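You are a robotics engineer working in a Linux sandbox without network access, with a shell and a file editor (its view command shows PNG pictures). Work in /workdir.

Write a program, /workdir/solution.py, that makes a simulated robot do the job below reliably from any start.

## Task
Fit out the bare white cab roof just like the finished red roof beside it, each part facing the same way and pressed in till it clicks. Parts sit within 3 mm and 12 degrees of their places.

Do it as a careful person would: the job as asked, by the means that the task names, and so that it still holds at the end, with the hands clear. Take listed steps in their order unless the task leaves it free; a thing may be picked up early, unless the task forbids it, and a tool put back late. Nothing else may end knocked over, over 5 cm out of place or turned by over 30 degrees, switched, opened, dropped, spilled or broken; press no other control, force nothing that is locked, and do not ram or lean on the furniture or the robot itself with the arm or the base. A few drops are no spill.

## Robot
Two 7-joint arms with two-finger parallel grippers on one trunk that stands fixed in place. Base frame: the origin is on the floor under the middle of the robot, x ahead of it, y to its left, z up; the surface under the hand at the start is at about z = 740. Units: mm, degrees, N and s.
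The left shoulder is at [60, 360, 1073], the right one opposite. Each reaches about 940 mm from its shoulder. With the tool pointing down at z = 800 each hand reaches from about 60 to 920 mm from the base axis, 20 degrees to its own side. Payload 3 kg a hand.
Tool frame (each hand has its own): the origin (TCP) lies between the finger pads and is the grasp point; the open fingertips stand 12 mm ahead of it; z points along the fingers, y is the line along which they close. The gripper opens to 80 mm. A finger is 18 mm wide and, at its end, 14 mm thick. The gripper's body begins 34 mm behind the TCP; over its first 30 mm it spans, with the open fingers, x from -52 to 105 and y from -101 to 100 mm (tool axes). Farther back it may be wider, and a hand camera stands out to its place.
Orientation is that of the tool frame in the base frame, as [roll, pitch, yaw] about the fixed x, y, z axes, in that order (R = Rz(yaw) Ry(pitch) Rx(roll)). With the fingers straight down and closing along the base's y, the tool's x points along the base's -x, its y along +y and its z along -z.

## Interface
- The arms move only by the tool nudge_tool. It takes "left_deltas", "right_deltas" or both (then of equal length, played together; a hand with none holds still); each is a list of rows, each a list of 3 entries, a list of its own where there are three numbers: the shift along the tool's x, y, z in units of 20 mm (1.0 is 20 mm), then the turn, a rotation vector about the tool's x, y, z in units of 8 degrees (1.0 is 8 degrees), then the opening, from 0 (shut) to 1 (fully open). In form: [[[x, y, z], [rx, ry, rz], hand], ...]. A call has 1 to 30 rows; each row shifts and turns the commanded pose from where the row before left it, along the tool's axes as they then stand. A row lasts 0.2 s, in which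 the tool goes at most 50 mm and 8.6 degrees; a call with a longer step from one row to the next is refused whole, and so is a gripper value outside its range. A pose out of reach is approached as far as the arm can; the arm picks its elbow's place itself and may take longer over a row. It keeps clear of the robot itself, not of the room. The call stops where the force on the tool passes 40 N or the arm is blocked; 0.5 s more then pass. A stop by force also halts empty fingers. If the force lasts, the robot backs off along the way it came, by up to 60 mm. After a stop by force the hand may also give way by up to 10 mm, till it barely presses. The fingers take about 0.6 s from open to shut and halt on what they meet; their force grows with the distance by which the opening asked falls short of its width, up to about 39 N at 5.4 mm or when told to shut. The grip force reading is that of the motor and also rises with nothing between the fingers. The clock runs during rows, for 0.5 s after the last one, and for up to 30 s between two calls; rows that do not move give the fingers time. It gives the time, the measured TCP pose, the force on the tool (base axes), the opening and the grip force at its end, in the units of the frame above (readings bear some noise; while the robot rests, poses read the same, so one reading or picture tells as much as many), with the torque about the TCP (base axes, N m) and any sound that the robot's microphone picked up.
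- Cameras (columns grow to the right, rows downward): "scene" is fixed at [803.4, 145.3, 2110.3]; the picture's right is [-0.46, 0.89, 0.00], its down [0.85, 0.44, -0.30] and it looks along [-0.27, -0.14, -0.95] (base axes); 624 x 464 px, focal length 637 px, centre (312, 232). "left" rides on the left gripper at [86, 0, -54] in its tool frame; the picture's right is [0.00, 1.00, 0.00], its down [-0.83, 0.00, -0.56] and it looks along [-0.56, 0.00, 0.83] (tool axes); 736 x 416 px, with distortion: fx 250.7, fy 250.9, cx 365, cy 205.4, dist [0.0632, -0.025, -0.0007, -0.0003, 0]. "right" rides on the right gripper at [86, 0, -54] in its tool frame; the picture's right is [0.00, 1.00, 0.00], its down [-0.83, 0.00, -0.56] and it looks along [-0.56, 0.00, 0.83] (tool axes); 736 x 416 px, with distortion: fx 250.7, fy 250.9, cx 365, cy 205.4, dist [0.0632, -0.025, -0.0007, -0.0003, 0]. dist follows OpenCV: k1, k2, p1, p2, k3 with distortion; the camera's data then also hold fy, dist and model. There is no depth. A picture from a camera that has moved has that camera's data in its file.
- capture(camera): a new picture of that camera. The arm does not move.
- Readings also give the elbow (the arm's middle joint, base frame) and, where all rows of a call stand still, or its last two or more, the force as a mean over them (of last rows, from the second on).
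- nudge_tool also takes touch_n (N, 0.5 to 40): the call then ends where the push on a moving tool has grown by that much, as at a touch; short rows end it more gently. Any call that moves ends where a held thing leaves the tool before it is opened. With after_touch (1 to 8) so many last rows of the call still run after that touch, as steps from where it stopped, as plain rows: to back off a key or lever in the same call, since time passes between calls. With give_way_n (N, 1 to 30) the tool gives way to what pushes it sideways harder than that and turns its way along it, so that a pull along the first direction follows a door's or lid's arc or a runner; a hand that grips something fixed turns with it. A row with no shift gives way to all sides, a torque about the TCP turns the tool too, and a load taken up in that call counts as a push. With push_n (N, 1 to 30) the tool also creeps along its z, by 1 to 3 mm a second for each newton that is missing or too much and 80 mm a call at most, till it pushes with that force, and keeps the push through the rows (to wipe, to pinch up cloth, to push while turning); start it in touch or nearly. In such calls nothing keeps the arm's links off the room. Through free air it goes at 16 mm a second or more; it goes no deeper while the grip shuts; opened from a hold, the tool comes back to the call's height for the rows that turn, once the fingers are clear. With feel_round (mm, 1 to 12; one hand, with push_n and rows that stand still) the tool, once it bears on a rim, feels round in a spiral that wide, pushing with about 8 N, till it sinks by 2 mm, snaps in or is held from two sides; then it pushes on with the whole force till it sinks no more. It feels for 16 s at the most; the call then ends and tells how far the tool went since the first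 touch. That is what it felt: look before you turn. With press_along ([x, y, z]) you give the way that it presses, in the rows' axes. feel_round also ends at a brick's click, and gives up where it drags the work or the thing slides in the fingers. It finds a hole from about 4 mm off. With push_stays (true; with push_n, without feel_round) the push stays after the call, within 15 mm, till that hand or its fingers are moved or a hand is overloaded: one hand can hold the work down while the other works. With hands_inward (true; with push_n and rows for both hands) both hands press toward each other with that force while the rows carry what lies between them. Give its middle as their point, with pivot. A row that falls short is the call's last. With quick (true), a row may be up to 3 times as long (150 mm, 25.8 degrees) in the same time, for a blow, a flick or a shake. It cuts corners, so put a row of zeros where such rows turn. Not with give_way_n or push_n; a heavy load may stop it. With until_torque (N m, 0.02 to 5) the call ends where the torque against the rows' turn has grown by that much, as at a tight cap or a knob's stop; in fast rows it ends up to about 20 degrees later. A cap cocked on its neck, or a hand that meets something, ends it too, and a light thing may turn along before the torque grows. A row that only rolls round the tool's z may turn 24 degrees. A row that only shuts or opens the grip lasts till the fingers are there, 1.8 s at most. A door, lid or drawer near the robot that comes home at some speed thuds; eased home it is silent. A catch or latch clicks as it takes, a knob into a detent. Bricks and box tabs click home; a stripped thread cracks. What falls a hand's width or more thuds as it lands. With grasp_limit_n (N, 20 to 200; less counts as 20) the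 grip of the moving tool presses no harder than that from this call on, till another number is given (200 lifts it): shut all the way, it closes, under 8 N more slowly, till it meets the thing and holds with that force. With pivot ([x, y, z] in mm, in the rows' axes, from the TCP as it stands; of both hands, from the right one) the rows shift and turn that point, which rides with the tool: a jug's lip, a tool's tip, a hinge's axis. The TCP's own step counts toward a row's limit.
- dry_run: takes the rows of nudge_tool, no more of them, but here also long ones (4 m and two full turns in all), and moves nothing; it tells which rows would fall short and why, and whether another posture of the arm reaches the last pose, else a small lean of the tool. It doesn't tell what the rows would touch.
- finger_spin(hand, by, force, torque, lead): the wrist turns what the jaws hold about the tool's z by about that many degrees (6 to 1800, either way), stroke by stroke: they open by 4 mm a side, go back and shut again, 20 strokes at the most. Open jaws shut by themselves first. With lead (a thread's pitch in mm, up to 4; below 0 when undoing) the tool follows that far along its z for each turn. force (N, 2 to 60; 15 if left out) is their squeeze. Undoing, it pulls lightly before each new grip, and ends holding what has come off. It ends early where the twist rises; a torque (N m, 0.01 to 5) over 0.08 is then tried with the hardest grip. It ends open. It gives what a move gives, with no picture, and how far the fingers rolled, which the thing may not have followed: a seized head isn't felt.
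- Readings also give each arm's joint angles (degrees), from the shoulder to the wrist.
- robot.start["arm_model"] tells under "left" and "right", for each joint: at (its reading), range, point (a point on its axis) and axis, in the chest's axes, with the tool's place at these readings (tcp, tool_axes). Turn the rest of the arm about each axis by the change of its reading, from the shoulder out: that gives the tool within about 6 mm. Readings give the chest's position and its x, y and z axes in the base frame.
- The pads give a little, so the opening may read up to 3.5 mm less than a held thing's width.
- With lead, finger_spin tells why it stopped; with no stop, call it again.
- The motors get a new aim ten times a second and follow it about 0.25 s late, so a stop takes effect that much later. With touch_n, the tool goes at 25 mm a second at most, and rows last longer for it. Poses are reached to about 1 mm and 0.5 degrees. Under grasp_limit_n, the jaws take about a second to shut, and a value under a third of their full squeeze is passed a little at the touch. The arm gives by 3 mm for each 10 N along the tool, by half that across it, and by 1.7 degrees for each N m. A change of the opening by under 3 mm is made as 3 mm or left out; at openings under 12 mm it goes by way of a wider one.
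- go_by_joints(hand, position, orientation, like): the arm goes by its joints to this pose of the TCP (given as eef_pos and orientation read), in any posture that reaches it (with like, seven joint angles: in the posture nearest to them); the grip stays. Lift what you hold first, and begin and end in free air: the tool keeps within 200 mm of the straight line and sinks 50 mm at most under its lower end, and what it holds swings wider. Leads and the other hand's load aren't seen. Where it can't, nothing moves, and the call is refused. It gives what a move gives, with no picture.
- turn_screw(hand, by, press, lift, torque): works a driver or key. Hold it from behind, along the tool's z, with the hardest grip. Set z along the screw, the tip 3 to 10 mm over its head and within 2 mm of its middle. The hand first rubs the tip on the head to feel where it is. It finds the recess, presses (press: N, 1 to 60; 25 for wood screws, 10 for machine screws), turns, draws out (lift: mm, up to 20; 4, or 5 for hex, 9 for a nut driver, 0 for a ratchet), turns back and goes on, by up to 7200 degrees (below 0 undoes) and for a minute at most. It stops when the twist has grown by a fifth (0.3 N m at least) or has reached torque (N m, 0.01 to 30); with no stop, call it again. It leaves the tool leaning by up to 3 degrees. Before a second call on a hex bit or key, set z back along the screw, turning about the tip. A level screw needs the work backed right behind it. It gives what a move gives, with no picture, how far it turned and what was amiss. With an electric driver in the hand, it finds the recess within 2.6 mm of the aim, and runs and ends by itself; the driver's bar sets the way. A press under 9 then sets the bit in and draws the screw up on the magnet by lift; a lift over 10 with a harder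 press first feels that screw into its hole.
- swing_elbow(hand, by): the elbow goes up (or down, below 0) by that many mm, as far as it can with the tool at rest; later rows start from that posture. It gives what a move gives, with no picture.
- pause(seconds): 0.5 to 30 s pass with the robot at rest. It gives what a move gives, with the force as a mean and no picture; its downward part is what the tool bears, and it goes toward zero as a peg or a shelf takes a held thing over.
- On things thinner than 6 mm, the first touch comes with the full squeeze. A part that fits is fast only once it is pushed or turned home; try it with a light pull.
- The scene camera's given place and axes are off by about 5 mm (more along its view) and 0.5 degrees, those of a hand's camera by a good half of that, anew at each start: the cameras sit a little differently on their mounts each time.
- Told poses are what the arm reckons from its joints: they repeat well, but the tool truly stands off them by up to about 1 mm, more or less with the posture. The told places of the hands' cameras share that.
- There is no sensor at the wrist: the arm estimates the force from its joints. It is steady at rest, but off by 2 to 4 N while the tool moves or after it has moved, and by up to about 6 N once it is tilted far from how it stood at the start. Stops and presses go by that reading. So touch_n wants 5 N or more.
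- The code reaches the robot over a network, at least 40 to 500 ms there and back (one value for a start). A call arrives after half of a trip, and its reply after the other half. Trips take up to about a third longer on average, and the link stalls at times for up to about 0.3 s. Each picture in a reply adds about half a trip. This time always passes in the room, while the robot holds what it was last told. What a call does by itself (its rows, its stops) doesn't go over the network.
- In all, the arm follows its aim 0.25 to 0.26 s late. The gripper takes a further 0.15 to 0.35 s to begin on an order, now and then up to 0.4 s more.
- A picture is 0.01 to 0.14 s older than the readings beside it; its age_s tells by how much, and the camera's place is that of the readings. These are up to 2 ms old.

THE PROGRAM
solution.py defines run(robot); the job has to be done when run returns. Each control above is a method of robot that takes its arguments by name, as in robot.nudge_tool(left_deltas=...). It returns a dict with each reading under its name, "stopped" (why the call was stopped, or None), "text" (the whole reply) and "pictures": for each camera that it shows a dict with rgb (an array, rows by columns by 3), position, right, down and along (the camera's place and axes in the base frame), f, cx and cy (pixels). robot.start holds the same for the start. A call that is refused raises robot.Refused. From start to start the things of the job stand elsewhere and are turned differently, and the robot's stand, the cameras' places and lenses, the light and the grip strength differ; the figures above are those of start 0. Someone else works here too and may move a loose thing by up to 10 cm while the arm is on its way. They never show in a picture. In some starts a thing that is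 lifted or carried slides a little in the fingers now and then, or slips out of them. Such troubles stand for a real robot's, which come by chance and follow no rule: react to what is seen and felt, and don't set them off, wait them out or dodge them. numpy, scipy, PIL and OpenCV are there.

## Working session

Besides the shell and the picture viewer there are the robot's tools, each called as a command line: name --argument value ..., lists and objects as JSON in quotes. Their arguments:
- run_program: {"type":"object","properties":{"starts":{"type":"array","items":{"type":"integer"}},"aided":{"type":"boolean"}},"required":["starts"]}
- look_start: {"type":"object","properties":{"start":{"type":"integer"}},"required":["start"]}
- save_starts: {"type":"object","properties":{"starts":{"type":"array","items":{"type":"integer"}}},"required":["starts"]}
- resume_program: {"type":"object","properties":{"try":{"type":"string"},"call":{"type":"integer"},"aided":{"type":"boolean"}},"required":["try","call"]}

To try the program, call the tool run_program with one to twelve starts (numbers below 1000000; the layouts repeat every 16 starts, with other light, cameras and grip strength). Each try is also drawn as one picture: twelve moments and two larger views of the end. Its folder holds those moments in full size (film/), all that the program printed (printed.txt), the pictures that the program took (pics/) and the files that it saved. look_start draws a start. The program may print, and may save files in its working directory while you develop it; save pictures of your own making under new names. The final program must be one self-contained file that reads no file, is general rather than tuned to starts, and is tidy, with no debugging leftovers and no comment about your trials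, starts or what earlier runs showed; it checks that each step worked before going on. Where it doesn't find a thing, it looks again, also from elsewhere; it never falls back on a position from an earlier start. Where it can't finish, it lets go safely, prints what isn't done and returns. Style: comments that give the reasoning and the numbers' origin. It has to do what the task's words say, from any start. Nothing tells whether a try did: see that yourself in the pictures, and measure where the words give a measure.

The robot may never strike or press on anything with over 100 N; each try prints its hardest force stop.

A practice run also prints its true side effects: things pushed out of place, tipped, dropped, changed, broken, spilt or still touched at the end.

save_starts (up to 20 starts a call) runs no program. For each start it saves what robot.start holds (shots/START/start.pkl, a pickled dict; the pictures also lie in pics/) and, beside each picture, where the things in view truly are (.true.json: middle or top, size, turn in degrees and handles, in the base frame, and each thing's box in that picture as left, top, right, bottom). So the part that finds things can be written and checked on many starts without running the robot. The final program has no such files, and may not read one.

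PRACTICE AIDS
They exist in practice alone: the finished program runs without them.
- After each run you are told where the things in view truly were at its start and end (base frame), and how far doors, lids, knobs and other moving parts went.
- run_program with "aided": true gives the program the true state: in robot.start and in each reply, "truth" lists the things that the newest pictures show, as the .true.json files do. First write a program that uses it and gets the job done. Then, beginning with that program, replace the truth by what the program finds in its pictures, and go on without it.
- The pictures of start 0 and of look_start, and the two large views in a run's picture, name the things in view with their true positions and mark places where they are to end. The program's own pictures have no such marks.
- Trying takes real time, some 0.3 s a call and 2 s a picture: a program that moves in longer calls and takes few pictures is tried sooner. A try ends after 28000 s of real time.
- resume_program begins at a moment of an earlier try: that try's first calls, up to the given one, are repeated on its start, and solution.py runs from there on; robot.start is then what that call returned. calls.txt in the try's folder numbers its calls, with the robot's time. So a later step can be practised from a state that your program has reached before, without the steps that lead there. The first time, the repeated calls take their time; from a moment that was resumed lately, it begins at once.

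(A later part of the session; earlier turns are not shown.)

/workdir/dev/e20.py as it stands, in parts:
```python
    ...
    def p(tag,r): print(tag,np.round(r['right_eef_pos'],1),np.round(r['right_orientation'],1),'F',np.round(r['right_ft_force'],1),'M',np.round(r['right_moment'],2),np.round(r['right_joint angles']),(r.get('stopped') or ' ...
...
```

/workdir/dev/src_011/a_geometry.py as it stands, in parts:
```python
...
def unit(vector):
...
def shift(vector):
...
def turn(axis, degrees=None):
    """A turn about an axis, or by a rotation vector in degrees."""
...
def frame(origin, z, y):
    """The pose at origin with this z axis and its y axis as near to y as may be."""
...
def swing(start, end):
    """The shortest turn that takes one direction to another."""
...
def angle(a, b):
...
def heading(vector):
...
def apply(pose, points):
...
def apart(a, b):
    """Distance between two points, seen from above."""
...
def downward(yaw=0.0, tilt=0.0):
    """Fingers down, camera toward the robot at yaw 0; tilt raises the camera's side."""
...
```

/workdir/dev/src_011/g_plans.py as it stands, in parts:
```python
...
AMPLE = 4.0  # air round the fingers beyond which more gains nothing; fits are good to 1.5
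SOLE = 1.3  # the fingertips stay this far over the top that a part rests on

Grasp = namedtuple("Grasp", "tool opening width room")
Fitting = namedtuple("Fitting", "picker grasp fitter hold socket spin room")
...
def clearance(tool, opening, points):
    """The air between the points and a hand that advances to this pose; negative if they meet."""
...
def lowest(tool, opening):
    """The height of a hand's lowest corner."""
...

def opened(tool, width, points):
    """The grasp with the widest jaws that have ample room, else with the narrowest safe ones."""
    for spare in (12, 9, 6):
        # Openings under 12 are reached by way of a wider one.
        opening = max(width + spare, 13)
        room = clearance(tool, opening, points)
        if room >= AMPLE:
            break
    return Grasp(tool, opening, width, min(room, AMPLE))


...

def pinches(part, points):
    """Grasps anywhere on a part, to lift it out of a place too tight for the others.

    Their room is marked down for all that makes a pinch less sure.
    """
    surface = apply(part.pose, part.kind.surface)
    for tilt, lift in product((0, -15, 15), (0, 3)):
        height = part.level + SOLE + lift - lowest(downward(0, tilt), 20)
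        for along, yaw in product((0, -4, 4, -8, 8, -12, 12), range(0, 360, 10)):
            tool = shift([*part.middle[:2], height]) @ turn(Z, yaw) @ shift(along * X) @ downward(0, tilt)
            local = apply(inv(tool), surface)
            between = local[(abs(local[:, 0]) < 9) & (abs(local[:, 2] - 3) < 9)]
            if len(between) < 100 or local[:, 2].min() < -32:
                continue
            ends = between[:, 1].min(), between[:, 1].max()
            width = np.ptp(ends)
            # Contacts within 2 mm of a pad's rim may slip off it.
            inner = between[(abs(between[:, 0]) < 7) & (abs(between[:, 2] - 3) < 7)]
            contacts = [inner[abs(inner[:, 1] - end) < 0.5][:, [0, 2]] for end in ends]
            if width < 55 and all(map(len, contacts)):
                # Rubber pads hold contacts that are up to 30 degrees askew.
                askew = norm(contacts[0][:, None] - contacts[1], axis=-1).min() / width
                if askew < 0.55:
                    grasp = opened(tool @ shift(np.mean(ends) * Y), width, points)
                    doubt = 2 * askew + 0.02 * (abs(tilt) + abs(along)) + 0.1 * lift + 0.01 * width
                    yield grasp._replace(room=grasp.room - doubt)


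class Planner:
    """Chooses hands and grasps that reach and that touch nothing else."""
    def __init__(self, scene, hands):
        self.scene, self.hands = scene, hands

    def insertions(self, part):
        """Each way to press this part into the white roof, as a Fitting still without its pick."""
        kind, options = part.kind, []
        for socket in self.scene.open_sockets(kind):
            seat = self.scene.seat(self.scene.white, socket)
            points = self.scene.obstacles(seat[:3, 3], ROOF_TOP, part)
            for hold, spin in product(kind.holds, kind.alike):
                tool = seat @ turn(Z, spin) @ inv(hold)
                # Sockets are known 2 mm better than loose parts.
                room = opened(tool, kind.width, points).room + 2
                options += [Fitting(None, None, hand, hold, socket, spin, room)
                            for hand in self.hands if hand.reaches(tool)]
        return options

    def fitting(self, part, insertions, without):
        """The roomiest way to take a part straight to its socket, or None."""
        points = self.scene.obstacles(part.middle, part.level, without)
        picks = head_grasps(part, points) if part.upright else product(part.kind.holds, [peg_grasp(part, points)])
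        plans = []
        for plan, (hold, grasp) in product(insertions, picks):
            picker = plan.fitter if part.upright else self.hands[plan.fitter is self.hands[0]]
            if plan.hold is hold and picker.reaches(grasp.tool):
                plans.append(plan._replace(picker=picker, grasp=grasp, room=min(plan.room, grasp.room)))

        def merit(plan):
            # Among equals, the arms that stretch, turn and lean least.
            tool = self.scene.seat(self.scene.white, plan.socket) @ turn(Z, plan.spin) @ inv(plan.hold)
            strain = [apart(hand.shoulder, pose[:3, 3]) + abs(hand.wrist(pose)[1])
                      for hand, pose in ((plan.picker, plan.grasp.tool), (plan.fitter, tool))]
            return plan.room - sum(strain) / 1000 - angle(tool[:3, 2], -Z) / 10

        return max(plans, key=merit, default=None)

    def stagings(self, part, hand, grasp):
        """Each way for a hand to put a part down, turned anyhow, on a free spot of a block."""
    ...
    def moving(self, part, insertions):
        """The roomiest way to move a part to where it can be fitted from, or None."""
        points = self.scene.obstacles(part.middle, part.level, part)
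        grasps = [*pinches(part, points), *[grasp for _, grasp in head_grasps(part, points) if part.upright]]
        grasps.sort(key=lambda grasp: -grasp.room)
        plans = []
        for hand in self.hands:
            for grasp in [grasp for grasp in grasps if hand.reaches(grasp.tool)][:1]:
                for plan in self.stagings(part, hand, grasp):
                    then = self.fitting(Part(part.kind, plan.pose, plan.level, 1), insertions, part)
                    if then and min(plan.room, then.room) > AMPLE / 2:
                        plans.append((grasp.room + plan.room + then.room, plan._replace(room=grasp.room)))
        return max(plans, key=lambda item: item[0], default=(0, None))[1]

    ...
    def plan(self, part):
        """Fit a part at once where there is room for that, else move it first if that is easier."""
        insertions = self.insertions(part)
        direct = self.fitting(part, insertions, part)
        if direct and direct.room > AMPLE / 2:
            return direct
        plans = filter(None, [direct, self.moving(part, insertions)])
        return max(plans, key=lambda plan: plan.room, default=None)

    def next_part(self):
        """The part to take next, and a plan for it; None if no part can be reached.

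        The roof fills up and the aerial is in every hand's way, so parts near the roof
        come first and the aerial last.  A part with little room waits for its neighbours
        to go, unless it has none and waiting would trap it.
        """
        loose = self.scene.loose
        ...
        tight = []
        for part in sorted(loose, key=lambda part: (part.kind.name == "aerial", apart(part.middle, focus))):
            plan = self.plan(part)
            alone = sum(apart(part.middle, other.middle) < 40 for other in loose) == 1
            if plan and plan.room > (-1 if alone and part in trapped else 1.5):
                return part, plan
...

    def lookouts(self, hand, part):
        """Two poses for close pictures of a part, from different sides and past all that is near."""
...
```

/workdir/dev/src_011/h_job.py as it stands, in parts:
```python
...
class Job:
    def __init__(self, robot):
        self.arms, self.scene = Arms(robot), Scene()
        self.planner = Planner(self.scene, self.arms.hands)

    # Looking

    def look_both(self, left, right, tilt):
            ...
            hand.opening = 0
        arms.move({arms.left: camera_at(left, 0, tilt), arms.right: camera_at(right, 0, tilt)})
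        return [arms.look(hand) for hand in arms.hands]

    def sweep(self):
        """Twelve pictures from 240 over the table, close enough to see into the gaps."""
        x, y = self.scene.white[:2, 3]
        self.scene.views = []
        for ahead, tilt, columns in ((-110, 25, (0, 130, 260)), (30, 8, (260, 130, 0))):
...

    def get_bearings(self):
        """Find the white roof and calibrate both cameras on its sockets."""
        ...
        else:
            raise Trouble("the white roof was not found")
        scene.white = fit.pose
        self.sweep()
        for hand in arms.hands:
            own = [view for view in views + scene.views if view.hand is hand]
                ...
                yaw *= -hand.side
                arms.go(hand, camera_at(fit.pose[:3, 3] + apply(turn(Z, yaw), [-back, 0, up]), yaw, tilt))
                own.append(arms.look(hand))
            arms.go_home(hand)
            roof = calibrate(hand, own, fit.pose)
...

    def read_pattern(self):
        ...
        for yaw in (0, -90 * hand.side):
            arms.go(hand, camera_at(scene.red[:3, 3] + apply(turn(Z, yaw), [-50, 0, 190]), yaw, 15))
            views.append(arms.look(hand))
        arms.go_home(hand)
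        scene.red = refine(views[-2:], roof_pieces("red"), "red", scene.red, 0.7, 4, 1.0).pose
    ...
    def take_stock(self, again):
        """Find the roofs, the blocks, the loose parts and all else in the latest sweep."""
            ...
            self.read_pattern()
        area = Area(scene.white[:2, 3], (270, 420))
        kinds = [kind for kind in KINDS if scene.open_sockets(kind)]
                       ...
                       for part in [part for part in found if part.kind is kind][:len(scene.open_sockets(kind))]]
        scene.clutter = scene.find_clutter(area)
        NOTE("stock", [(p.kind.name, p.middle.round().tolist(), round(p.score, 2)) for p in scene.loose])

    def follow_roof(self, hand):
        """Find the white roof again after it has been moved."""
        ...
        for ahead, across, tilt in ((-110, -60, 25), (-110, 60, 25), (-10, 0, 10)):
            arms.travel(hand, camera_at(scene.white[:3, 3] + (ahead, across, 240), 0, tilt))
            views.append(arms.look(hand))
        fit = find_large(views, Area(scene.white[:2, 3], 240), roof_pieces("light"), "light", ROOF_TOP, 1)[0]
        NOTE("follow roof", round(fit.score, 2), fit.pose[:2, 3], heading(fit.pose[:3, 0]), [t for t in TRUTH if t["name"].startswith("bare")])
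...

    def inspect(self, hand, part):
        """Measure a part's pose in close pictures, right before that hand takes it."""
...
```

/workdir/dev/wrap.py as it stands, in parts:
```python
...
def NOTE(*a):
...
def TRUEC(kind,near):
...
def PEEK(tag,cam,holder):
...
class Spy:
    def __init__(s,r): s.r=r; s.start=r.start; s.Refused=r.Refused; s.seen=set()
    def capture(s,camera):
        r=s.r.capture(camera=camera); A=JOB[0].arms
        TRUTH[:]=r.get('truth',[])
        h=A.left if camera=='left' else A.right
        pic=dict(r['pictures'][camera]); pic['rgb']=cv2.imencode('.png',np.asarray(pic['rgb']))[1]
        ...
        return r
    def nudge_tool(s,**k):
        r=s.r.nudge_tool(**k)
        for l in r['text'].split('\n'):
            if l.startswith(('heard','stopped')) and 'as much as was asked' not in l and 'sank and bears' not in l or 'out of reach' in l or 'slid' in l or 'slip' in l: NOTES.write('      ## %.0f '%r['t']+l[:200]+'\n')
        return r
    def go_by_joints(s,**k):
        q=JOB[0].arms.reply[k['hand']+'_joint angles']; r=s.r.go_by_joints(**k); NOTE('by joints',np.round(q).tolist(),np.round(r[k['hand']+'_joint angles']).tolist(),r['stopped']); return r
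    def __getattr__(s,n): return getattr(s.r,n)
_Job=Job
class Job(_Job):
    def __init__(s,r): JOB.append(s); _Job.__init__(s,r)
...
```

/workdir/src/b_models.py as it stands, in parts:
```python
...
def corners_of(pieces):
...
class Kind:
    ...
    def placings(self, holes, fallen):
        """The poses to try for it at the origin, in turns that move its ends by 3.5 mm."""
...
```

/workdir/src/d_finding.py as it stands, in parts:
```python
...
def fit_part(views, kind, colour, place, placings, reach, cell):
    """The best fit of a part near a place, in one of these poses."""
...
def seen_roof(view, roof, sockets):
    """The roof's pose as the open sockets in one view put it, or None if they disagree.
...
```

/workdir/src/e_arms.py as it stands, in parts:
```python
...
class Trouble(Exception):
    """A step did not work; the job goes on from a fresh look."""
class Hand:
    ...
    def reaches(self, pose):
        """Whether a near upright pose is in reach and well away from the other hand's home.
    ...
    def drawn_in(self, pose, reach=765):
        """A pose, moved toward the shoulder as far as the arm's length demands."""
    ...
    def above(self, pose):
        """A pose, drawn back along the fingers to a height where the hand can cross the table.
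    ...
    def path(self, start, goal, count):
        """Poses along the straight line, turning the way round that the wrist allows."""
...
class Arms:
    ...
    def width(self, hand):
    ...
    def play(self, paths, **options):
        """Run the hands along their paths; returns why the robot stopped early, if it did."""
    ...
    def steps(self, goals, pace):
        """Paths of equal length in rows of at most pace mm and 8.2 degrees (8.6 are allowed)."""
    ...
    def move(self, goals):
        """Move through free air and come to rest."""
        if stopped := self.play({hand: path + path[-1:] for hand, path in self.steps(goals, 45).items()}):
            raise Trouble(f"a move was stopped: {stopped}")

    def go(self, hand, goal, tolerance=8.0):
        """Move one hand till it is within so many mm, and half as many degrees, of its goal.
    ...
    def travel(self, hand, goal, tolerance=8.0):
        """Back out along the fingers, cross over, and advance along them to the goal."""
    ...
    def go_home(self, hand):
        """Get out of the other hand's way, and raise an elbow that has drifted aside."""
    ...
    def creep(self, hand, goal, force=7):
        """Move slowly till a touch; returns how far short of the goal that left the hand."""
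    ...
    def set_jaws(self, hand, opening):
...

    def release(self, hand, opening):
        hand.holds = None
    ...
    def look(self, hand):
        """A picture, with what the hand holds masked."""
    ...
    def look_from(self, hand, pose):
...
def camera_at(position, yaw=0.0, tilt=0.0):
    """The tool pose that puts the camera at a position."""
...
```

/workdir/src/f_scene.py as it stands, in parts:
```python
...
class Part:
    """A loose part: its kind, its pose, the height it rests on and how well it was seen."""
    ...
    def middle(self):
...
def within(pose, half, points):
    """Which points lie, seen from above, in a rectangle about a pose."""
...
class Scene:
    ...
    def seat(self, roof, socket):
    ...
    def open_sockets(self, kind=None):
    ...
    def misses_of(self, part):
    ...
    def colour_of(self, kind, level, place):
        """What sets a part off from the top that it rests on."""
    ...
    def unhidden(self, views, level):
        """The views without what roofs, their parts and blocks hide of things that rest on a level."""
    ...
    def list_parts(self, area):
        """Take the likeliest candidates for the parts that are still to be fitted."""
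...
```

```bash
cd /workdir; python - <<'EOF'
f='src/g_plans.py'
s=open(f).read()
def sub(a,b):
    global s
    assert a in s,a; s=s.replace(a,b,1)
sub('Grasp = namedtuple("Grasp", "tool opening width room")','Grasp = namedtuple("Grasp", "tool held opening width room")  # held: the part in the tool frame')
a=s.index('def opened('); b=s.index('def pinches(')
s=s[:a]+'''def opened(tool, held, width, level, points):
    """The grasp with the widest jaws that have ample room, else with the narrowest safe ones."""
    for spare in (12, 9, 6):
        # Openings under 12 are reached by way of a wider one.
        opening = max(width + spare, 13)
        room = clearance(tool, opening, points)
        if room >= AMPLE:
            break
    return Grasp(tool, held, opening, width, min(room, AMPLE if lowest(tool, opening) > level else -50))


def head_grasps(part, points):
    """Each (hold, grasp) from above on an upright part."""
    return [(hold, opened(part.pose @ turn(Z, spin) @ inv(hold), hold, part.kind.width, part.level, points))
            for hold, spin in product(part.kind.holds, part.kind.alike)]


def peg_grasp(part, points):
    """From above on the last 6 mm of a lying part's peg, the camera turned away from its head."""
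    outward, peg = unit(-part.pose[:3, 2] * (1, 1, 0)), -PEG_LENGTH / 2 * Z
    body = apply(part.pose, corners_of(part.kind.pieces[1:]))
    # A finger is 18 wide and stays 2 mm off the foot.
    tcp = part.pose[:3, 3] + outward * (((body - part.pose[:3, 3]) @ outward).max() + 11)
    tcp[2] = max(part.level + 12 + SOLE, apply(part.pose, peg)[2])
    tool = shift(tcp) @ downward(heading(-outward))
    held = inv(tool) @ part.pose
    # The jaws square a peg that lies rolled a little.
    side = max([*held[:3, :2].T, *-held[:3, :2].T], key=lambda normal: normal[1])
    held = shift(apply(held, peg)) @ swing(side, Y) @ shift(-apply(held, peg)) @ held
    return opened(tool, held, np.ptp(apply(held, part.kind.pieces[0].corners)[:, 1]), part.level, points)


'''+s[b:]
sub('''                    grasp = opened(tool @ shift(np.mean(ends) * Y), width, points)
''','''                    tool = tool @ shift(np.mean(ends) * Y)
                    grasp = opened(tool, inv(tool) @ part.pose, width, part.level, points)
''')
sub('''        self.scene, self.hands = scene, hands
''','''        self.scene, self.hands = scene, hands
        self.favourite = None  # the hand that is already there

    def meeting(self, giver):
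        """Where a hand offers a part to the other.

        The hands meet at a right angle, the giver leaning 65 degrees and the taker 25:
        by the arm model that leaves every joint 15 degrees to spare.
        """
        place = [np.clip(self.scene.white[0, 3], 500, 620), 0, 950]
        return shift(place) @ turn(X, -65 * giver.side) @ downward(-90 * giver.side)

    def room(self, grasp):
        """A grasp's room, less 3 mm for each like it that has failed."""
        return grasp.room - 3 * sum(norm((tool - grasp.tool)[:3, 3]) < 8 and angle(tool[:3, 0], grasp.tool[:3, 0]) < 25
                                    for tool in self.scene.bad_grasps)

    def worth(self, plan):
        """A plan's room; for under 0.7 mm more it is not worth changing hands."""
        return plan.room + 0.7 * (plan.picker is self.favourite)
''')
sub('room = opened(tool, kind.width, points).room + 2','room = opened(tool, hold, kind.width, ROOF_TOP, points).room + 2')
sub('''        picks = head_grasps(part, points) if part.upright else product(part.kind.holds, [peg_grasp(part, points)])
        plans = []
        for plan, (hold, grasp) in product(insertions, picks):
            picker = plan.fitter if part.upright else self.hands[plan.fitter is self.hands[0]]
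            if plan.hold is hold and picker.reaches(grasp.tool):
                plans.append(plan._replace(picker=picker, grasp=grasp, room=min(plan.room, grasp.room)))
''','''        picks = head_grasps(part, points) if part.upright else product(part.kind.holds, [peg_grasp(part, points)])
        plans = []
        for (hold, grasp), (picker, other) in product(picks, (self.hands, self.hands[::-1])):
            fitter = picker if part.upright else other
            if picker.reaches(grasp.tool) and (
                    part.upright or fitter.reaches(self.meeting(picker) @ grasp.held @ inv(hold))):
                plans += [plan._replace(picker=picker, grasp=grasp, room=min(plan.room, self.room(grasp)))
                          for plan in insertions if plan.hold is hold and plan.fitter is fitter]
''')
sub('return plan.room - sum(strain)','return self.worth(plan) - sum(strain)')
sub('''        grasps.sort(key=lambda grasp: -grasp.room)
''','''        grasps.sort(key=self.room, reverse=True)
''')
sub('''                        plans.append((grasp.room + plan.room + then.room, plan._replace(room=grasp.room)))
''','''                        whole = plan._replace(room=self.room(grasp))
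                        plans.append((self.worth(whole) + plan.room + then.room, whole))
''')
sub('''        return max(plans, key=lambda plan: plan.room, default=None)
''','''        return max(plans, key=self.worth, default=None)
''')
sub('''        for part in sorted(loose, key=lambda part: (part.kind.name == "aerial", apart(part.middle, focus))):
''','''        for part in sorted(loose, key=lambda part: (
                part.kind.name == "aerial", self.scene.misses_of(part) > 1, apart(part.middle, focus))):
''')
s=s.rstrip()+'\n\n\n'
open(f,'w').write(s)

f='src/h_job.py'
s=open(f).read()
sub('''        arms.move({arms.left: camera_at(left, 0, tilt), arms.right: camera_at(right, 0, tilt)})
''','''        arms.move({hand: hand.drawn_in(camera_at(place, 0, tilt)) for hand, place in zip(arms.hands, (left, right))})
''')
sub('''    def sweep(self):''','''    def sweep(self, centre):''')
sub('x, y = self.scene.white[:2, 3]\n','x, y = centre\n')
sub('''        scene.white = fit.pose
        self.sweep()
''','''        scene.white, self.centre = fit.pose, fit.pose[:2, 3]
        self.sweep(self.centre)
        scene.first_views = scene.views
''')
sub('''        self.planner = Planner(self.scene, self.arms.hands)
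''','''        self.planner = Planner(self.scene, self.arms.hands)
        self.centre = None  # where the white roof stood at first
''')
sub('''                arms.go(hand, camera_at(fit.pose[:3, 3] + apply(turn(Z, yaw), [-back, 0, up]), yaw, tilt))
                own.append(arms.look(hand))
''','''                place = fit.pose[:3, 3] + apply(turn(Z, yaw), [-back, 0, up])
                own.append(arms.look_from(hand, camera_at(place, yaw, tilt)))
''')
sub('''            arms.go(hand, camera_at(scene.red[:3, 3] + apply(turn(Z, yaw), [-50, 0, 190]), yaw, 15))
            views.append(arms.look(hand))
''','''            place = scene.red[:3, 3] + apply(turn(Z, yaw), [-50, 0, 190])
            views.append(arms.look_from(hand, camera_at(place, yaw, 15)))
''')
a=s.index('        area = Area(scene.white[:2, 3], (270, 420))'); b=s.index('        scene.clutter = ')
s=s[:a]+'''        area = Area(self.centre, (270, 420))
        scene.list_parts(area)
'''+s[b:]
sub('''            arms.travel(hand, camera_at(scene.white[:3, 3] + (ahead, across, 240), 0, tilt))
            views.append(arms.look(hand))
''','''            views.append(arms.look_from(hand, camera_at(scene.white[:3, 3] + (ahead, across, 240), 0, tilt)))
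''')
a=s.index('    def inspect(')
s=s[:a]+'''    def sight_socket(self, hand, socket, above):
        """Correct the white roof's pose from right over a socket; above is in the roof's frame."""
        arms, scene = self.arms, self.scene
        sockets = sorted(scene.open_sockets(), key=lambda other: other != socket)
        for aside in ((0, 0), (-30, 0), (0, 30)):
            arms.travel(hand, hand.drawn_in(hand.above(scene.white @ above) @ shift(aside), 778), 3)
            roof = seen_roof(arms.look(hand), scene.white, sockets)
            if roof is not None:
                NOTE("roof moved", (inv(scene.white) @ roof)[:2, 3].round(2), round(heading((inv(scene.white) @ roof)[:3, 0]), 2))
                scene.white = roof
                return
            self.follow_roof(hand)
        raise Trouble(f"the socket for the {hand.holds[0].name} is not seen to be free")

    def inspect(self, hand, part):
        """Measure a part's pose in close pictures, right before that hand takes it."""
        scene, kind, place = self.scene, part.kind, np.array([*part.middle[:2], part.level])
        hand.opening = 0
        views = [self.arms.look_from(hand, pose) for pose in self.planner.lookouts(hand, part)]
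        fit = views and fit_part(scene.unhidden(views, part.level), kind, scene.colour_of(kind, part.level, place),
                                 place, kind.placings(part.level == BLOCK_TOP, kind in scene.strays), 16, 0.5)
        NOTE("inspect", kind.name, len(views), round(fit.score, 2), part.middle.round(), (apply(fit.pose, kind.middle)-part.middle).round(1), 'down', -fit.pose[2, :3], 'err', TRUEC(kind, apply(fit.pose, kind.middle)))
        # Parts score over 0.3 in such pictures, other things under 0.13.
        if not fit or fit.score < 0.17:
            scene.misses.append((kind, place))
            raise Trouble(f"the {kind.name} is not where it seemed to be")
        part.pose = fit.pose

    # Handling

    def pick(self, hand, part, grasp):
        arms, name = self.arms, part.kind.name
        hand.opening = grasp.opening
        arms.travel(hand, grasp.tool @ shift(-45 * Z), 0.8)
        short = arms.creep(hand, grasp.tool)
        if short < 3:
            arms.set_jaws(hand, 0)
        NOTE("pick", part.kind.name, hand.name, "short %.1f width %.1f/%.1f room %.1f" % (short, arms.width(hand), grasp.width, grasp.room))
        if short >= 3 or not arms.grips(hand, grasp.width):
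            self.scene.bad_grasps.append(grasp.tool)
            self.scene.misses.append((part.kind, part.middle))
            arms.release(hand, grasp.opening)
            raise Trouble(f"the fingers met something above the {name}" if short >= 3
                          else f"the fingers did not close on the {name} as they should")
        hand.holds = part.kind, grasp.held
        self.scene.loose.remove(part)

    def put_down(self, plan):
        """Lower the held part to its planned pose, or till it touches, and let it go."""
        arms, hand, tool = self.arms, plan.picker, plan.pose @ inv(plan.grasp.held)
        arms.travel(hand, shift(20 * Z) @ tool, 2)
        arms.creep(hand, tool, 6)
        arms.release(hand, plan.grasp.opening)

    def hand_over(self, giver, taker, hold):
        """Pass a part from a grip on its peg to a grip on its head."""
        arms = self.arms
        kind, held = giver.holds
        arms.travel(giver, self.planner.meeting(giver))
        goal = arms.pose(giver) @ held @ inv(hold)
        taker.opening = kind.width + 16
        arms.go(taker, goal @ shift(-130 * Z))
        arms.go(taker, goal @ shift(-50 * Z), 0.8)
        PEEK("far", taker, giver)
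        short = arms.creep(taker, goal)
        NOTE("joints", np.round(arms.reply["left_joint angles"]).tolist(), np.round(arms.reply["right_joint angles"]).tolist())
        if short < 3:
            arms.set_jaws(taker, 0)
        NOTE("hand over short %.1f width %.1f/%.1f" % (short, arms.width(taker), kind.width))
        if not arms.grips(taker, kind.width):
            arms.set_jaws(taker, kind.width + 16)
            raise Trouble(f"the {kind.name} could not be handed over")
        giver.holds, taker.holds = None, (kind, hold)
        arms.set_jaws(giver, max(arms.width(giver) + 16, 22))
        arms.go(taker, goal @ shift(-40 * Z))
        PEEK("after", giver, taker)
        arms.go(giver, arms.pose(giver) @ shift(-100 * Z))
        arms.go_home(giver)

    def press_in(self, hand, socket, spin):
        """Press the held part into its socket till it clicks, and let it go."""
        arms, scene = self.arms, self.scene
        kind, hold = hand.holds
        seated = scene.seat(np.eye(4), socket) @ turn(Z, spin) @ inv(hold)
        push = dict(push_n=30, press_along=(-hold[:3, 2]).tolist())
        arms.clicked = False
        for spiral in (4, 4, 7):
            self.sight_socket(hand, socket, seated)
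            goal = scene.white @ seated
            arms.go(hand, shift(45 * Z) @ goal)
            arms.go(hand, shift(18 * Z) @ goal, 0.8)
            PEEK("hover", hand, hand)
            # A peg that enters meets the catch 2 mm short; one on the rim stands 6 to 8 short.
            short = arms.creep(hand, goal, 6)
            touch = arms.pose(hand)
            if short < 4.5:
                arms.play({hand: [arms.pose(hand)] * 4}, **push)
            if short < 15 and not arms.clicked:
                arms.play({hand: [arms.pose(hand)] * 3}, feel_round=spiral, **push)
            NOTE("press", kind.name, (touch - goal)[:3, 3].round(1), (arms.pose(hand) - goal)[:3, 3].round(1), arms.clicked, (arms.reply["stopped"] or '')[29:60], "w %.1f" % arms.width(hand))
            if arms.clicked:
                scene.fitted.add(socket)
                arms.release(hand, max(kind.width + 6, 13))
                return
        raise Trouble(f"the {kind.name} did not click in")

    def fit(self, part, plan):
        """Take one part to the roof, by way of a block if need be."""
        for _ in range(5):
            hand = self.planner.favourite = plan.picker
            self.arms.go_home(self.arms.other(hand))
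            self.inspect(hand, part)
            plan = self.planner.plan(part)
            self.planner.favourite = None
            if plan is None:
                break
            NOTE("plan", type(plan).__name__, plan.picker.name, "%.1f" % plan.room)
            if plan.picker is not hand:
                continue
            self.pick(hand, part, plan.grasp)
            if isinstance(plan, Fitting):
                if plan.fitter is not hand:
                    self.hand_over(hand, plan.fitter, plan.hold)
                self.press_in(plan.fitter, plan.socket, plan.spin)
                return
            self.put_down(plan)
            part.pose, part.level = plan.pose, plan.level
            self.scene.loose.append(part)
            plan = self.planner.plan(part) or plan
        self.scene.misses.append((part.kind, part.middle))
        raise Trouble(f"no hand can take the {part.kind.name} from where it lies")

    def set_aside(self, hand):
        """Put down a part that could not be fitted: on a block, or else right below the hand."""
        arms = self.arms
        kind, held = hand.holds
        pose, opening = downward() @ held, max(arms.width(hand) + 14, 13)
        part = Part(kind, pose, min(apply(pose, kind.surface)[:, 2].min(), -12 - SOLE), 0)
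        plans = self.planner.stagings(part, hand, Grasp(downward(), held, opening, 0, 0))
        if plan := max(plans, key=lambda plan: plan.room, default=None):
            self.put_down(plan)
        else:
            arms.go(hand, shift(arms.pose(hand)[:3, 3]) @ downward())
            arms.creep(hand, shift([*arms.pose(hand)[:2, 3], TABLE - part.level]) @ downward())
            arms.release(hand, opening)

    def recover(self):
        """Get the hands apart, empty and home; the empty one goes first."""
        arms = self.arms
        for _ in range(4):
            try:
                hands = sorted(arms.hands, key=lambda hand: bool(hand.holds))
                if norm((arms.pose(arms.left) - arms.pose(arms.right))[:3, 3]) < 200:
                    for hand in hands:
                        arms.go(hand, arms.pose(hand) @ shift(-90 * Z), 20)
                for hand in hands:
                    if hand.holds:
                        self.set_aside(hand)
                    arms.go_home(hand)
                return
            except Trouble as trouble:
                print(trouble)
                NOTE("TROUBLE in recover", trouble)

    def fit_all(self):
        """Fit the listed parts till a step fails.  What is amiss may have fallen."""
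        while choice := self.planner.next_part():
            try:
                self.fit(*choice)
            except Trouble:
                self.scene.strays.add(choice[0].kind)
                raise
        self.scene.strays.update(kind for kind in KINDS if self.scene.open_sockets(kind))

    def work(self):
        scene, idle = self.scene, 0
        # Each round that fits nothing is followed by a survey from elsewhere.
        offsets = [(0, 0), (0, 0), (60, 65), (-60, -65), (60, -65), (-60, 65)]
        while idle < len(offsets):
            done = len(scene.fitted)
            try:
                if scene.pattern:
                    self.sweep(self.centre + offsets[idle])
                else:
                    self.get_bearings()
                self.take_stock(bool(scene.pattern))
                self.fit_all()
            except Trouble as trouble:
                print(trouble)
                NOTE("TROUBLE", trouble)
            self.recover()
            if len(scene.fitted) == len(SOCKETS):
                break
            idle = 0 if len(scene.fitted) > done else idle + 1


def run(robot):
    Job(robot).work()
'''
open(f,'w').write(s)

f='src/e_arms.py'
s=open(f).read()
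sub('''    def release(self''','''    def grips(self, hand, width):
        """Whether the shut jaws hold something that wide.  The pads give about 1 mm."""
        return max(0.6, 0.6 * width - 1.5) < self.width(hand) < width + 2.5

    def release(self''')
sub('''        if stopped := self.play({hand: path + path[-1:] for hand, path in self.steps(goals, 45).items()}):
''','''        stopped = self.play({hand: path + path[-1:] for hand, path in self.steps(goals, 45).items()})
        # Fingers that only brushed a thing may be told that it has left them.
        if stopped and "left the tool" not in stopped:
''')
open(f,'w').write(s)
EOF
cat dev/p15.py; cat dev/par.sh
```

```text
exec(open('/workdir/dev/off.py').read())
st={h+k:v for h in('left','right') for k,v in(('_eef_pos',[500,0,1000]),('_orientation',[180,0,180]),('_gripper_width',80))}
for i in map(int,sys.argv[1:]):
    T,V,S=scene_of(i); t0=time.time()
    H=(Hand('left',st),Hand('right',st)); P=Planner(S,H); s='spots %d '%len(list(S.free_spots(None)))
    for p in S.loose:
        if p.upright and p.kind.socket=='small': p.pose=shift(p.pose[:3,3])@turn(Z,heading([b for b in S.blocks if within(b,BLOCK_HALF,p.middle)][0][:3,0]))
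    for _ in range(30):
        if not S.loose: break
        if 'again' in globals() and again: p,pl=again,P.plan(again); again=None
        else:
            c=P.next_part()
            if not c: s+=' STUCK'; break
            p,pl=c
        n=len(P.lookouts(pl.picker,p)); s+=' L%d'%n if n<2 else ''
        if 0: pass
        elif isinstance(pl,Fitting):
            s+=' %s:%s%s%s'%(p.kind.name[:2],pl.picker.name[0],pl.fitter.name[0],'' if pl.room>=4 else '(%.1f)'%pl.room); S.loose.remove(p); S.fitted.add(pl.socket)
        else:
            s+=' %s:MOVE%s(%.1f w%.0f t%.0f)'%(p.kind.name[:2],pl.picker.name[0],pl.room,pl.grasp.width,angle(pl.grasp.tool[:3,2],-Z)); p.pose,p.level=pl.pose,pl.level; again=p
    print(i,s,'%.0fs'%(time.time()-t0),flush=True)
export OMP_NUM_THREADS=1 OPENBLAS_NUM_THREADS=1 OPENCV_FOR_THREADS_NUM=1; (python3 $1 0 1 2 3 4 5 6 7 > /tmp/a.txt &  python3 $1 8 9 10 11 12 13 14 15 > /tmp/b.txt; wait); cat /tmp/a.txt /tmp/b.txt
```

```bash
cd /workdir; python - <<'EOF'
def edit(f,*pairs):
    s=open(f).read()
    for a,b in zip(pairs[::2],pairs[1::2]):
        assert a in s,(f,a); s=s.replace(a,b,1)
    open(f,'w').write(s)
edit('src/e_arms.py','''    def grips(self, hand, width):
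        """Whether the shut jaws hold something that wide.  The pads give about 1 mm."""
        return max(0.6, 0.6 * width - 1.5) < self.width(hand) < width + 2.5
''','''    def grips(self, hand, width, slack=0.0):
        """Whether the shut jaws hold something that wide.  The pads give about 1 mm."""
        return max(0.6, width - 2.5 - slack) < self.width(hand) < width + 1.5
''')
edit('src/h_job.py','def pick(self, hand, part, grasp):\n        arms, name = self.arms, part.kind.name\n','def pick(self, part, plan):\n        arms, name, hand, grasp = self.arms, part.kind.name, plan.picker, plan.grasp\n',
'        if short >= 3 or not arms.grips(hand, grasp.width):\n','        # In a mere pinch the part may turn to a narrower side.\n        if short >= 3 or not arms.grips(hand, grasp.width, 0.4 * grasp.width * isinstance(plan, Moving)):\n',
'self.pick(hand, part, plan.grasp)','self.pick(part, plan)')
edit('dev/p15.py','''    for p in S.loose:
        if p.upright and p.kind.socket=='small': p.pose=shift(p.pose[:3,3])@turn(Z,heading([b for b in S.blocks if within(b,BLOCK_HALF,p.middle)][0][:3,0]))
''','')
EOF
cat > dev/ed.py <<'EOF'
def edit(f,*pairs):
    f='/workdir/'+f; s=open(f).read()
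    for a,b in zip(pairs[::2],pairs[1::2]):
        assert a in s,(f,a); s=s.replace(a,b,1)
    open(f,'w').write(s)
def between(f,start,end,new):
    f='/workdir/'+f; s=open(f).read(); a=s.index(start); b=s.index(end,a) if end else len(s)
    open(f,'w').write(s[:a]+new+s[b:])
EOF
time bash dev/par.sh dev/p15.py
```

```text
0 spots 4  bl:MOVEl(3.8 w18 t0) bl:rl ye:MOVEl(3.6 w30 t0) ye:rl co:rr sh:rl be:ll ye:lr bl:MOVEl(3.6 w18 t0) bl:rl lo:MOVEr(3.8 w16 t0) lo:rl be:lr ae:rr 27s
1 spots 5  bl:MOVEl(2.8 w17 t0) bl:lr bl:rl ye:MOVEl(3.6 w30 t0) ye:rl sh:lr ye:lr be:MOVEl(3.6 w25 t0) be:rl be:MOVEl(3.8 w16 t0) be:rl lo:MOVEl(3.2 w51 t0) lo:rl co:rr ae:rr 94s
2 spots 5  ye:MOVEl(2.9 w21 t0) ye:rl bl:lr be:rl co:rr bl:rl ye:lr sh:MOVEr(3.5 w38 t0) sh:rl be:lr lo:MOVEr(3.6 w24 t0) lo:rl ae:ll 21s
3 spots 5  bl:rl ye:lr(3.6) ye:lr be:lr be:lr sh:MOVEr(3.7 w26 t0) sh:rl lo:MOVEr(3.8 w15 t0) lo:lr co:rr bl:lr ae:rr 15s
4 spots 5  ye:lr ye:lr bl:lr co:rr(3.9) be:MOVEl(3.7 w31 t0) be:lr be:MOVEl(3.1 w22 t0) be:lr sh:rl bl:MOVEl(3.6 w18 t0) bl:lr lo:rl ae:rr 34s
5 spots 5  ye:lr ye:MOVEl(3.7 w18 t0) ye:lr bl:MOVEl(3.6 w18 t0) bl:lr co:rr be:MOVEl(2.9 w20 t0) be:lr be:MOVEl(3.8 w16 t0) be:lr sh:rl lo:MOVEl(3.7 w15 t0) lo:lr bl:MOVEl(3.5 w23 t0) bl:lr ae:ll 64s
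6 spots 5  bl:rl sh:MOVEl(3.7 w24 t0) sh:rl bl:rl be:lr ye:lr ye:lr be:MOVEl(2.6 w20 t0) be:rl lo:lr co:rr ae:rr 32s
7 spots 5  be:MOVEl(3.3 w31 t0) be:lr ye:MOVEl(2.9 w27 t0) ye:lr be:rl(2.4) lo:rl co:ll bl:MOVEl(3.6 w24 t0) bl:lr ye:MOVEl(3.6 w30 t0) ye:lr bl:MOVEl(3.7 w18 t0) bl:lr sh:rl ae:rr 56s
8 spots 5  sh:MOVEl(3.7 w26 t0) sh:lr bl:MOVEl(3.5 w30 t0) bl:lr ye:MOVEl(3.8 w18 t0) ye:lr ye:MOVEl(3.7 w18 t0) ye:lr bl:lr be:MOVEl(3.7 w31 t0) be:lr be:MOVEl(3.3 w31 t0) be:lr lo:rl co:MOVEl(3.4 w49 t0) co:ll ae:rr 85s
9 spots 5  bl:MOVEl(3.6 w30 t0) bl:rl be:lr(3.1) ye:MOVEl(3.6 w12 t0) ye:rl sh:lr be:MOVEl(3.7 w31 t0) be:rl ye:MOVEl(3.4 w30 t0) ye:rl bl:MOVEl(3.6 w30 t0) bl:rl lo:MOVEr(3.8 w15 t0) lo:rl co:rr ae:rr 56s
10 spots 5  be:MOVEl(3.4 w17 t15) be:rl be:MOVEl(-0.2 w30 t0) be:rl bl:rl bl:MOVEl(3.7 w18 t0) bl:rl ye:MOVEl(3.7 w18 t0) ye:rl ye:rl lo:rl sh:rl co:rr ae:rr 89s
11 spots 5  bl:lr be:MOVEl(3.6 w25 t0) be:lr ye:lr(2.2) sh:MOVEr(3.4 w32 t0) sh:rl be:MOVEl(3.8 w16 t0) be:lr lo:rl bl:lr ye:lr co:rr ae:ll 29s
12 spots 5  ye:lr bl:lr be:MOVEl(3.8 w16 t0) be:lr sh:rr(3.0) be:MOVEl(2.0 w23 t15) be:rl ye:MOVEl(3.6 w30 t0) ye:lr bl:rl lo:rl co:rr ae:rr 60s
13 spots 5  ye:lr ye:lr be:lr bl:lr be:MOVEl(3.2 w24 t0) be:lr lo:rl sh:MOVEl(3.6 w24 t0) sh:lr bl:lr co:rr ae:rr 40s
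14 spots 5  bl:lr lo:lr be:MOVEl(3.6 w14 t0) be:lr ye:lr be:lr ye:MOVEl(3.7 w18 t0) ye:lr bl:lr sh:MOVEl(3.7 w24 t0) sh:lr co:rr ae:rr 48s
15 spots 5  sh:lr bl:lr ye:lr ye:MOVEl(3.6 w30 t0) ye:lr bl:lr be:MOVEl(3.1 w23 t0) be:rl be:MOVEl(3.2 w31 t15) be:rl lo:rl co:MOVEr(3.5 w49 t0) co:rr ae:rr 83s
real	8m14.233s
user	13m31.614s
sys	0m11.690s
```

```bash
cd /workdir; python - <<'EOF'
exec(open('dev/ed.py').read())
edit('dev/wrap.py','''    def nudge_tool(s,**k):
        r=s.r.nudge_tool(**k)
''','''    def nudge_tool(s,**k):
        A=JOB[0].arms
        for h in A.hands:
            key=h.name+'_deltas'
            if h.holds and key in k and len(k)==1 and A.pose(h)[2,3]>845 and s.drops<DROPS and h.holds[0].name not in NODROP and s.rng.random()<DROP_P:
                s.drops+=1; o=min(1,(A.width(h)+12)/80)
                NOTE('INJECT DROP',h.holds[0].name,h.name,A.pose(h)[:3,3].round())
                s.r.nudge_tool(**{key:[[a,b,o] for a,b,_ in k[key]]}); k={key:[[[0,0,0],[0,0,0],0]]*3}
        r=s.r.nudge_tool(**k)
''','s.seen=set()','s.drops=0; s.rng=np.random.default_rng(int(abs(r.start["left_eef_pos"][0])*10)+SEED)')
edit('src/h_job.py','''round(p.score, 2)) for p in scene.loose])''','''round(p.score, 2), TRUEC(p.kind, p.middle)) for p in scene.loose])''')
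edit('dev/wrap.py','''        TRUTH[:]=r.get('truth',[])
''','''        new=r.get('truth',[]); names={t['name'] for t in new}
        if A.reply['t']-s.last>9: TRUTH[:]=[]
        s.last=A.reply['t']; TRUTH[:]=new+[t for t in TRUTH if not any(u['name']==t['name'] and norm(np.array(u['centre'])-t['centre'])<8 for u in new) and not any(h.holds for h in A.hands)]
''','s.drops=0;','s.drops=0; s.last=0;')
EOF
cat > dev/mk.sh <<'EOF'
# usage: mk.sh [drops] [p] [seed]
cd /workdir; (cat src/*.py; echo; echo; echo "DROPS=${1:-0}; DROP_P=${2:-0}; SEED=${3:-0}; NODROP=['cooler']"; cat dev/wrap.py) > solution.py; python3 -m py_compile solution.py
EOF
cat > dev/n.sh <<'EOF'
# short view of notes: n.sh run_start [from] [cols]
grep -v "in hand far\|in hand at\| joints \[\|roof moved\|in hand after\|heard: snap\| pattern \| plan \|hand over short 0.0" /workdir/runs/$1/notes.txt | awk -v t=${2:-0} '($1+0>=t)||($1=="##"&&$2+0>=t)||($1!~/^[0-9#]/)' | sed 's/array//g; s/  */ /g; s/it sank and bears again.*w /w /' | cut -c1-${3:-170}
EOF
bash dev/mk.sh 4 0.04 0
```

```text
(no output)
```

run_program --starts '[1,4,6,13]' --aided true

```text
start 1: the program ran to its end; ended at 1014 s after 484 calls; force stops 0; side effects: none; picture: runs/013_start1/film.png
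truly, at the start (base frame, mm): bare cab roof middle [610.0, 80.0, 760.0], turned -82.0 degrees; spot lamp middle [478.0, 54.0, 746.0], turned 15.0 degrees; spot lamp middle [670.0, 222.0, 746.0], turned 0.0 degrees; spot lamp middle [482.0, 108.0, 746.0], turned -170.0 degrees; spot lamp middle [496.0, 227.0, 746.0], turned -92.0 degrees; long air horn middle [546.0, -150.0, 747.0], turned 122.0 degrees; short air horn middle [469.0, 9.0, 747.0], turned 110.0 degrees; beacon middle [679.0, 264.0, 748.0], turned 128.0 degrees; beacon middle [503.0, 267.0, 748.0], turned -125.0 degrees; roof cooler middle [681.0, -214.0, 751.0], turned -34.0 degrees; aerial middle [634.0, -114.0, 793.0], turned -84.0 degrees; horn block middle [591.0, -90.0, 749.0], turned -84.0 degrees; finished cab roof middle [598.0, 424.0, 799.0], turned -94.0 degrees; lamp block middle [595.0, 258.0, 749.0], turned -90.0 degrees; loading ramp middle [770.0, 377.0, 746.0], turned -90.0 degrees
truly, at the end (base frame, mm): bare cab roof middle [610.0, 81.0, 760.0], turned -82.0 degrees; spot lamp middle [553.0, 258.0, 764.0], turned -10.0 degrees; spot lamp middle [574.0, 92.0, 787.0], turned -82.0 degrees; spot lamp middle [500.0, 213.0, 746.0], turned -77.0 degrees; long air horn middle [546.0, -150.0, 747.0], turned 122.0 degrees; short air horn middle [641.0, 34.0, 785.0], turned -82.0 degrees; beacon middle [679.0, 264.0, 748.0], turned 128.0 degrees; beacon middle [503.0, 267.0, 748.0], turned -125.0 degrees; roof cooler middle [681.0, -214.0, 751.0], turned -34.0 degrees; aerial middle [634.0, -114.0, 793.0], turned -84.0 degrees; finished cab roof middle [598.0, 424.0, 799.0], turned -94.0 degrees; lamp block middle [595.0, 258.0, 749.0], turned -90.0 degrees; near cab door middle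 [475.0, -845.0, 899.0], turned to 0.0 degrees (shut 0.0, open 80.0); spare wheel middle [770.0, -545.0, 751.0], turned -90.0 degrees; loading ramp middle [770.0, 377.0, 746.0], turned -90.0 degrees; far cab door middle [648.0, -845.0, 899.0], turned to 0.0 degrees (shut 0.0, open 80.0)
truly, parts that move: near cab door turns from 0 (shut) to 80 (open) degrees: 0 at the start, 0 to 0 on the way, 0 at the end; far cab door turns from 0 (shut) to 80 (open) degrees: 0 at the start, 0 to 0 on the way, 0 at the end
the black lamp slipped out of the left hand
the yellow lamp slipped out of the left hand
the yellow lamp is not where it seemed to be
the black lamp slipped out of the left hand
the black lamp could not be handed over
the fingers did not close on the black lamp as they should
the black lamp could not be handed over
the black lamp could not be handed over
the yellow lamp slipped out of the left hand
fitted 2 t 1014 cpu 836

start 4: the program ran to its end; ended at 846 s after 463 calls; force stops 0; side effects: none; picture: runs/013_start4/film.png
truly, at the start (base frame, mm): bare cab roof middle [600.0, 72.0, 760.0], turned -88.0 degrees; spot lamp middle [694.0, 196.0, 746.0], turned 64.0 degrees; spot lamp middle [693.0, 313.0, 746.0], turned -145.0 degrees; spot lamp middle [485.0, 204.0, 746.0], turned 104.0 degrees; spot lamp middle [476.0, 162.0, 746.0], turned 102.0 degrees; long air horn middle [586.0, -190.0, 747.0], turned -134.0 degrees; short air horn middle [503.0, -135.0, 747.0], turned 135.0 degrees; beacon middle [512.0, 281.0, 748.0], turned -132.0 degrees; beacon middle [466.0, 248.0, 748.0], turned -172.0 degrees; roof cooler middle [483.0, -86.0, 751.0], turned 79.0 degrees; aerial middle [647.0, -106.0, 793.0], turned -88.0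 degrees; horn block middle [606.0, -79.0, 749.0], turned -88.0 degrees; finished cab roof middle [570.0, 433.0, 799.0], turned -86.0 degrees; lamp block middle [595.0, 258.0, 749.0], turned -90.0 degrees; loading ramp middle [770.0, 377.0, 746.0], turned -90.0 degrees; model skip middle [780.0, -295.0, 763.0], turned 0.0 degrees
truly, at the end (base frame, mm): bare cab roof middle [598.0, 70.0, 760.0], turned -88.0 degrees; spot lamp middle [563.0, 120.0, 787.0], turned -88.0 degrees; spot lamp middle [564.0, 86.0, 787.0], turned -88.0 degrees; spot lamp middle [565.0, 52.0, 787.0], turned -88.0 degrees; spot lamp middle [566.0, 18.0, 787.0], turned -88.0 degrees; long air horn middle [613.0, 121.0, 785.0], turned -88.0 degrees; short air horn middle [624.0, 20.0, 785.0], turned -88.0 degrees; beacon middle [672.0, 4.0, 787.0], turned -9.0 degrees; beacon middle [667.0, 140.0, 787.0], turned 2.0 degrees; roof cooler middle [620.0, 71.0, 784.0], turned 92.0 degrees; aerial middle [670.0, 55.0, 815.0], turned -85.0 degrees; finished cab roof middle [570.0, 433.0, 799.0], turned -86.0 degrees; lamp block middle [596.0, 259.0, 749.0], turned -91.0 degrees; near cab door middle [475.0, -845.0, 899.0], turned to 0.0 degrees (shut 0.0, open 80.0); spare wheel middle [770.0, -545.0, 751.0], turned -90.0 degrees; loading ramp middle [770.0, 377.0, 746.0], turned -90.0 degrees
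truly, parts that move: near cab door turns from 0 (shut) to 80 (open) degrees: 0 at the start, 0 to 0 on the way, 0 at the end
the beacon slipped out of the left hand
fitted 10 t 846 cpu 133

start 6: the program ran to its end; ended at 936 s after 461 calls; force stops 0; side effects: none; picture: runs/013_start6/film.png
truly, at the start (base frame, mm): bare cab roof middle [538.0, 44.0, 760.0], turned -90.0 degrees; spot lamp middle [645.0, 259.0, 746.0], turned -95.0 degrees; spot lamp middle [436.0, -109.0, 746.0], turned 65.0 degrees; spot lamp middle [419.0, 39.0, 746.0], turned 113.0 degrees; spot lamp middle [658.0, 217.0, 746.0], turned 78.0 degrees; long air horn middle [452.0, -211.0, 747.0], turned 85.0 degrees; short air horn middle [650.0, 133.0, 747.0], turned -167.0 degrees; beacon middle [488.0, 285.0, 748.0], turned -2.0 degrees; beacon middle [416.0, 195.0, 748.0], turned -145.0 degrees; roof cooler middle [538.0, -240.0, 751.0], turned 61.0 degrees; aerial middle [640.0, -161.0, 793.0], turned -90.0 degrees; lamp block middle [521.0, 220.0, 749.0], turned -94.0 degrees; finished cab roof middle [530.0, 386.0, 799.0], turned -94.0 degrees; loading ramp middle [720.0, 327.0, 746.0], turned -90.0 degrees; horn block middle [600.0, -132.0, 749.0], turned -90.0 degrees; spare floor panel middle [745.0, 100.0, 744.0], turned -90.0 degrees
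truly, at the end (base frame, mm): bare cab roof middle [534.0, 40.0, 760.0], turned -88.0 degrees; spot lamp middle [499.0, 90.0, 787.0], turned -88.0 degrees; spot lamp middle [501.0, 22.0, 787.0], turned -88.0 degrees; spot lamp middle [500.0, 56.0, 787.0], turned -88.0 degrees; spot lamp middle [502.0, -12.0, 787.0], turned -89.0 degrees; long air horn middle [549.0, 92.0, 785.0], turned -88.0 degrees; short air horn middle [560.0, -10.0, 785.0], turned -88.0 degrees; beacon middle [604.0, 111.0, 787.0], turned 16.0 degrees; beacon middle [608.0, -25.0, 787.0], turned -164.0 degrees; roof cooler middle [556.0, 41.0, 784.0], turned 92.0 degrees; aerial middle [606.0, 26.0, 815.0], turned -78.0 degrees; finished cab roof middle [530.0, 386.0, 799.0], turned -94.0 degrees; lamp block middle [521.0, 220.0, 749.0], turned -94.0 degrees; spare wheel middle [720.0, -595.0, 751.0], turned -90.0 degrees; model skip middle [730.0, -345.0, 763.0], turned 0.0 degrees; loading ramp middle [720.0, 327.0, 746.0], turned -90.0 degrees
fitted 10 t 935 cpu 126

start 13: the program ran to its end; ended at 2400 s after 1106 calls; force stops 7, the hardest at 40 N; side effects: cr beacon1 on the floor; picture: runs/013_start13/film.png
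truly, at the start (base frame, mm): bare cab roof middle [515.0, 27.0, 760.0], turned -95.0 degrees; spot lamp middle [605.0, 145.0, 746.0], turned 74.0 degrees; spot lamp middle [375.0, 145.0, 746.0], turned 93.0 degrees; spot lamp middle [411.0, 233.0, 746.0], turned 68.0 degrees; spot lamp middle [393.0, 24.0, 746.0], turned -96.0 degrees; long air horn middle [371.0, -103.0, 747.0], turned -123.0 degrees; short air horn middle [591.0, -174.0, 747.0], turned -169.0 degrees; beacon middle [579.0, 205.0, 748.0], turned 7.0 degrees; beacon middle [373.0, 108.0, 748.0], turned 119.0 degrees; roof cooler middle [454.0, -249.0, 751.0], turned -128.0 degrees; aerial middle [535.0, -165.0, 793.0], turned -90.0 degrees; horn block middle [495.0, -137.0, 749.0], turned -90.0 degrees; model skip middle [680.0, -345.0, 763.0], turned 0.0 degrees; yellow duster middle [773.0, -194.0, 740.0], its own corners [[673.0, -90.0, 741.0], [667.0, -288.0, 741.0], [866.0, -294.0, 742.0], [872.0, -97.0, 741.0]], 100% lying open; stray screw middle [630.0, 5.0, 742.0], turned -35.0 degrees; paint brush middle [764.0, -59.0, 745.0], turned 5.0 degrees
truly, at the end (base frame, mm): bare cab roof middle [513.0, 24.0, 760.0], turned -96.0 degrees; spot lamp middle [474.0, -23.0, 787.0], turned -96.0 degrees; spot lamp middle [453.0, -137.0, 773.0], turned 180.0 degrees; spot lamp middle [507.0, -79.0, 747.0], turned -47.0 degrees; spot lamp middle [535.0, 209.0, 773.0], turned 180.0 degrees; long air horn middle [534.0, 73.0, 785.0], turned -95.0 degrees; short air horn middle [532.0, -29.0, 785.0], turned -96.0 degrees; beacon middle [577.0, -51.0, 787.0], turned -171.0 degrees; beacon middle [252.0, -121.0, 8.0], turned -112.0 degrees; roof cooler middle [534.0, 22.0, 784.0], turned -96.0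 degrees; aerial middle [535.0, -166.0, 793.0], turned -90.0 degrees; finished cab roof middle [518.0, 381.0, 799.0], turned -88.0 degrees; spare wheel middle [670.0, -595.0, 751.0], turned -90.0 degrees; model skip middle [680.0, -345.0, 763.0], turned 0.0 degrees; lamp block middle [495.0, 209.0, 749.0], turned -90.0 degrees; loading ramp middle [670.0, 327.0, 746.0], turned -90.0 degrees
the yellow lamp slipped out of the left hand
the beacon slipped out of the left hand
the fingers did not close on the black lamp as they should
the socket for the black lamp is not seen to be free
the yellow lamp is not where it seemed to be
the socket for the black lamp is not seen to be free
the black lamp did not click in
the socket for the black lamp is not seen to be free
the fingers did not close on the black lamp as they should
the fingers did not close on the black lamp as they should
the black lamp did not click in
the black lamp could not be handed over
the black lamp could not be handed over
the black lamp slipped out of the left hand
the fingers did not close on the black lamp as they should
the fingers did not close on the black lamp as they should
the black lamp did not click in
fitted 5 t 2400 cpu 1249
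```

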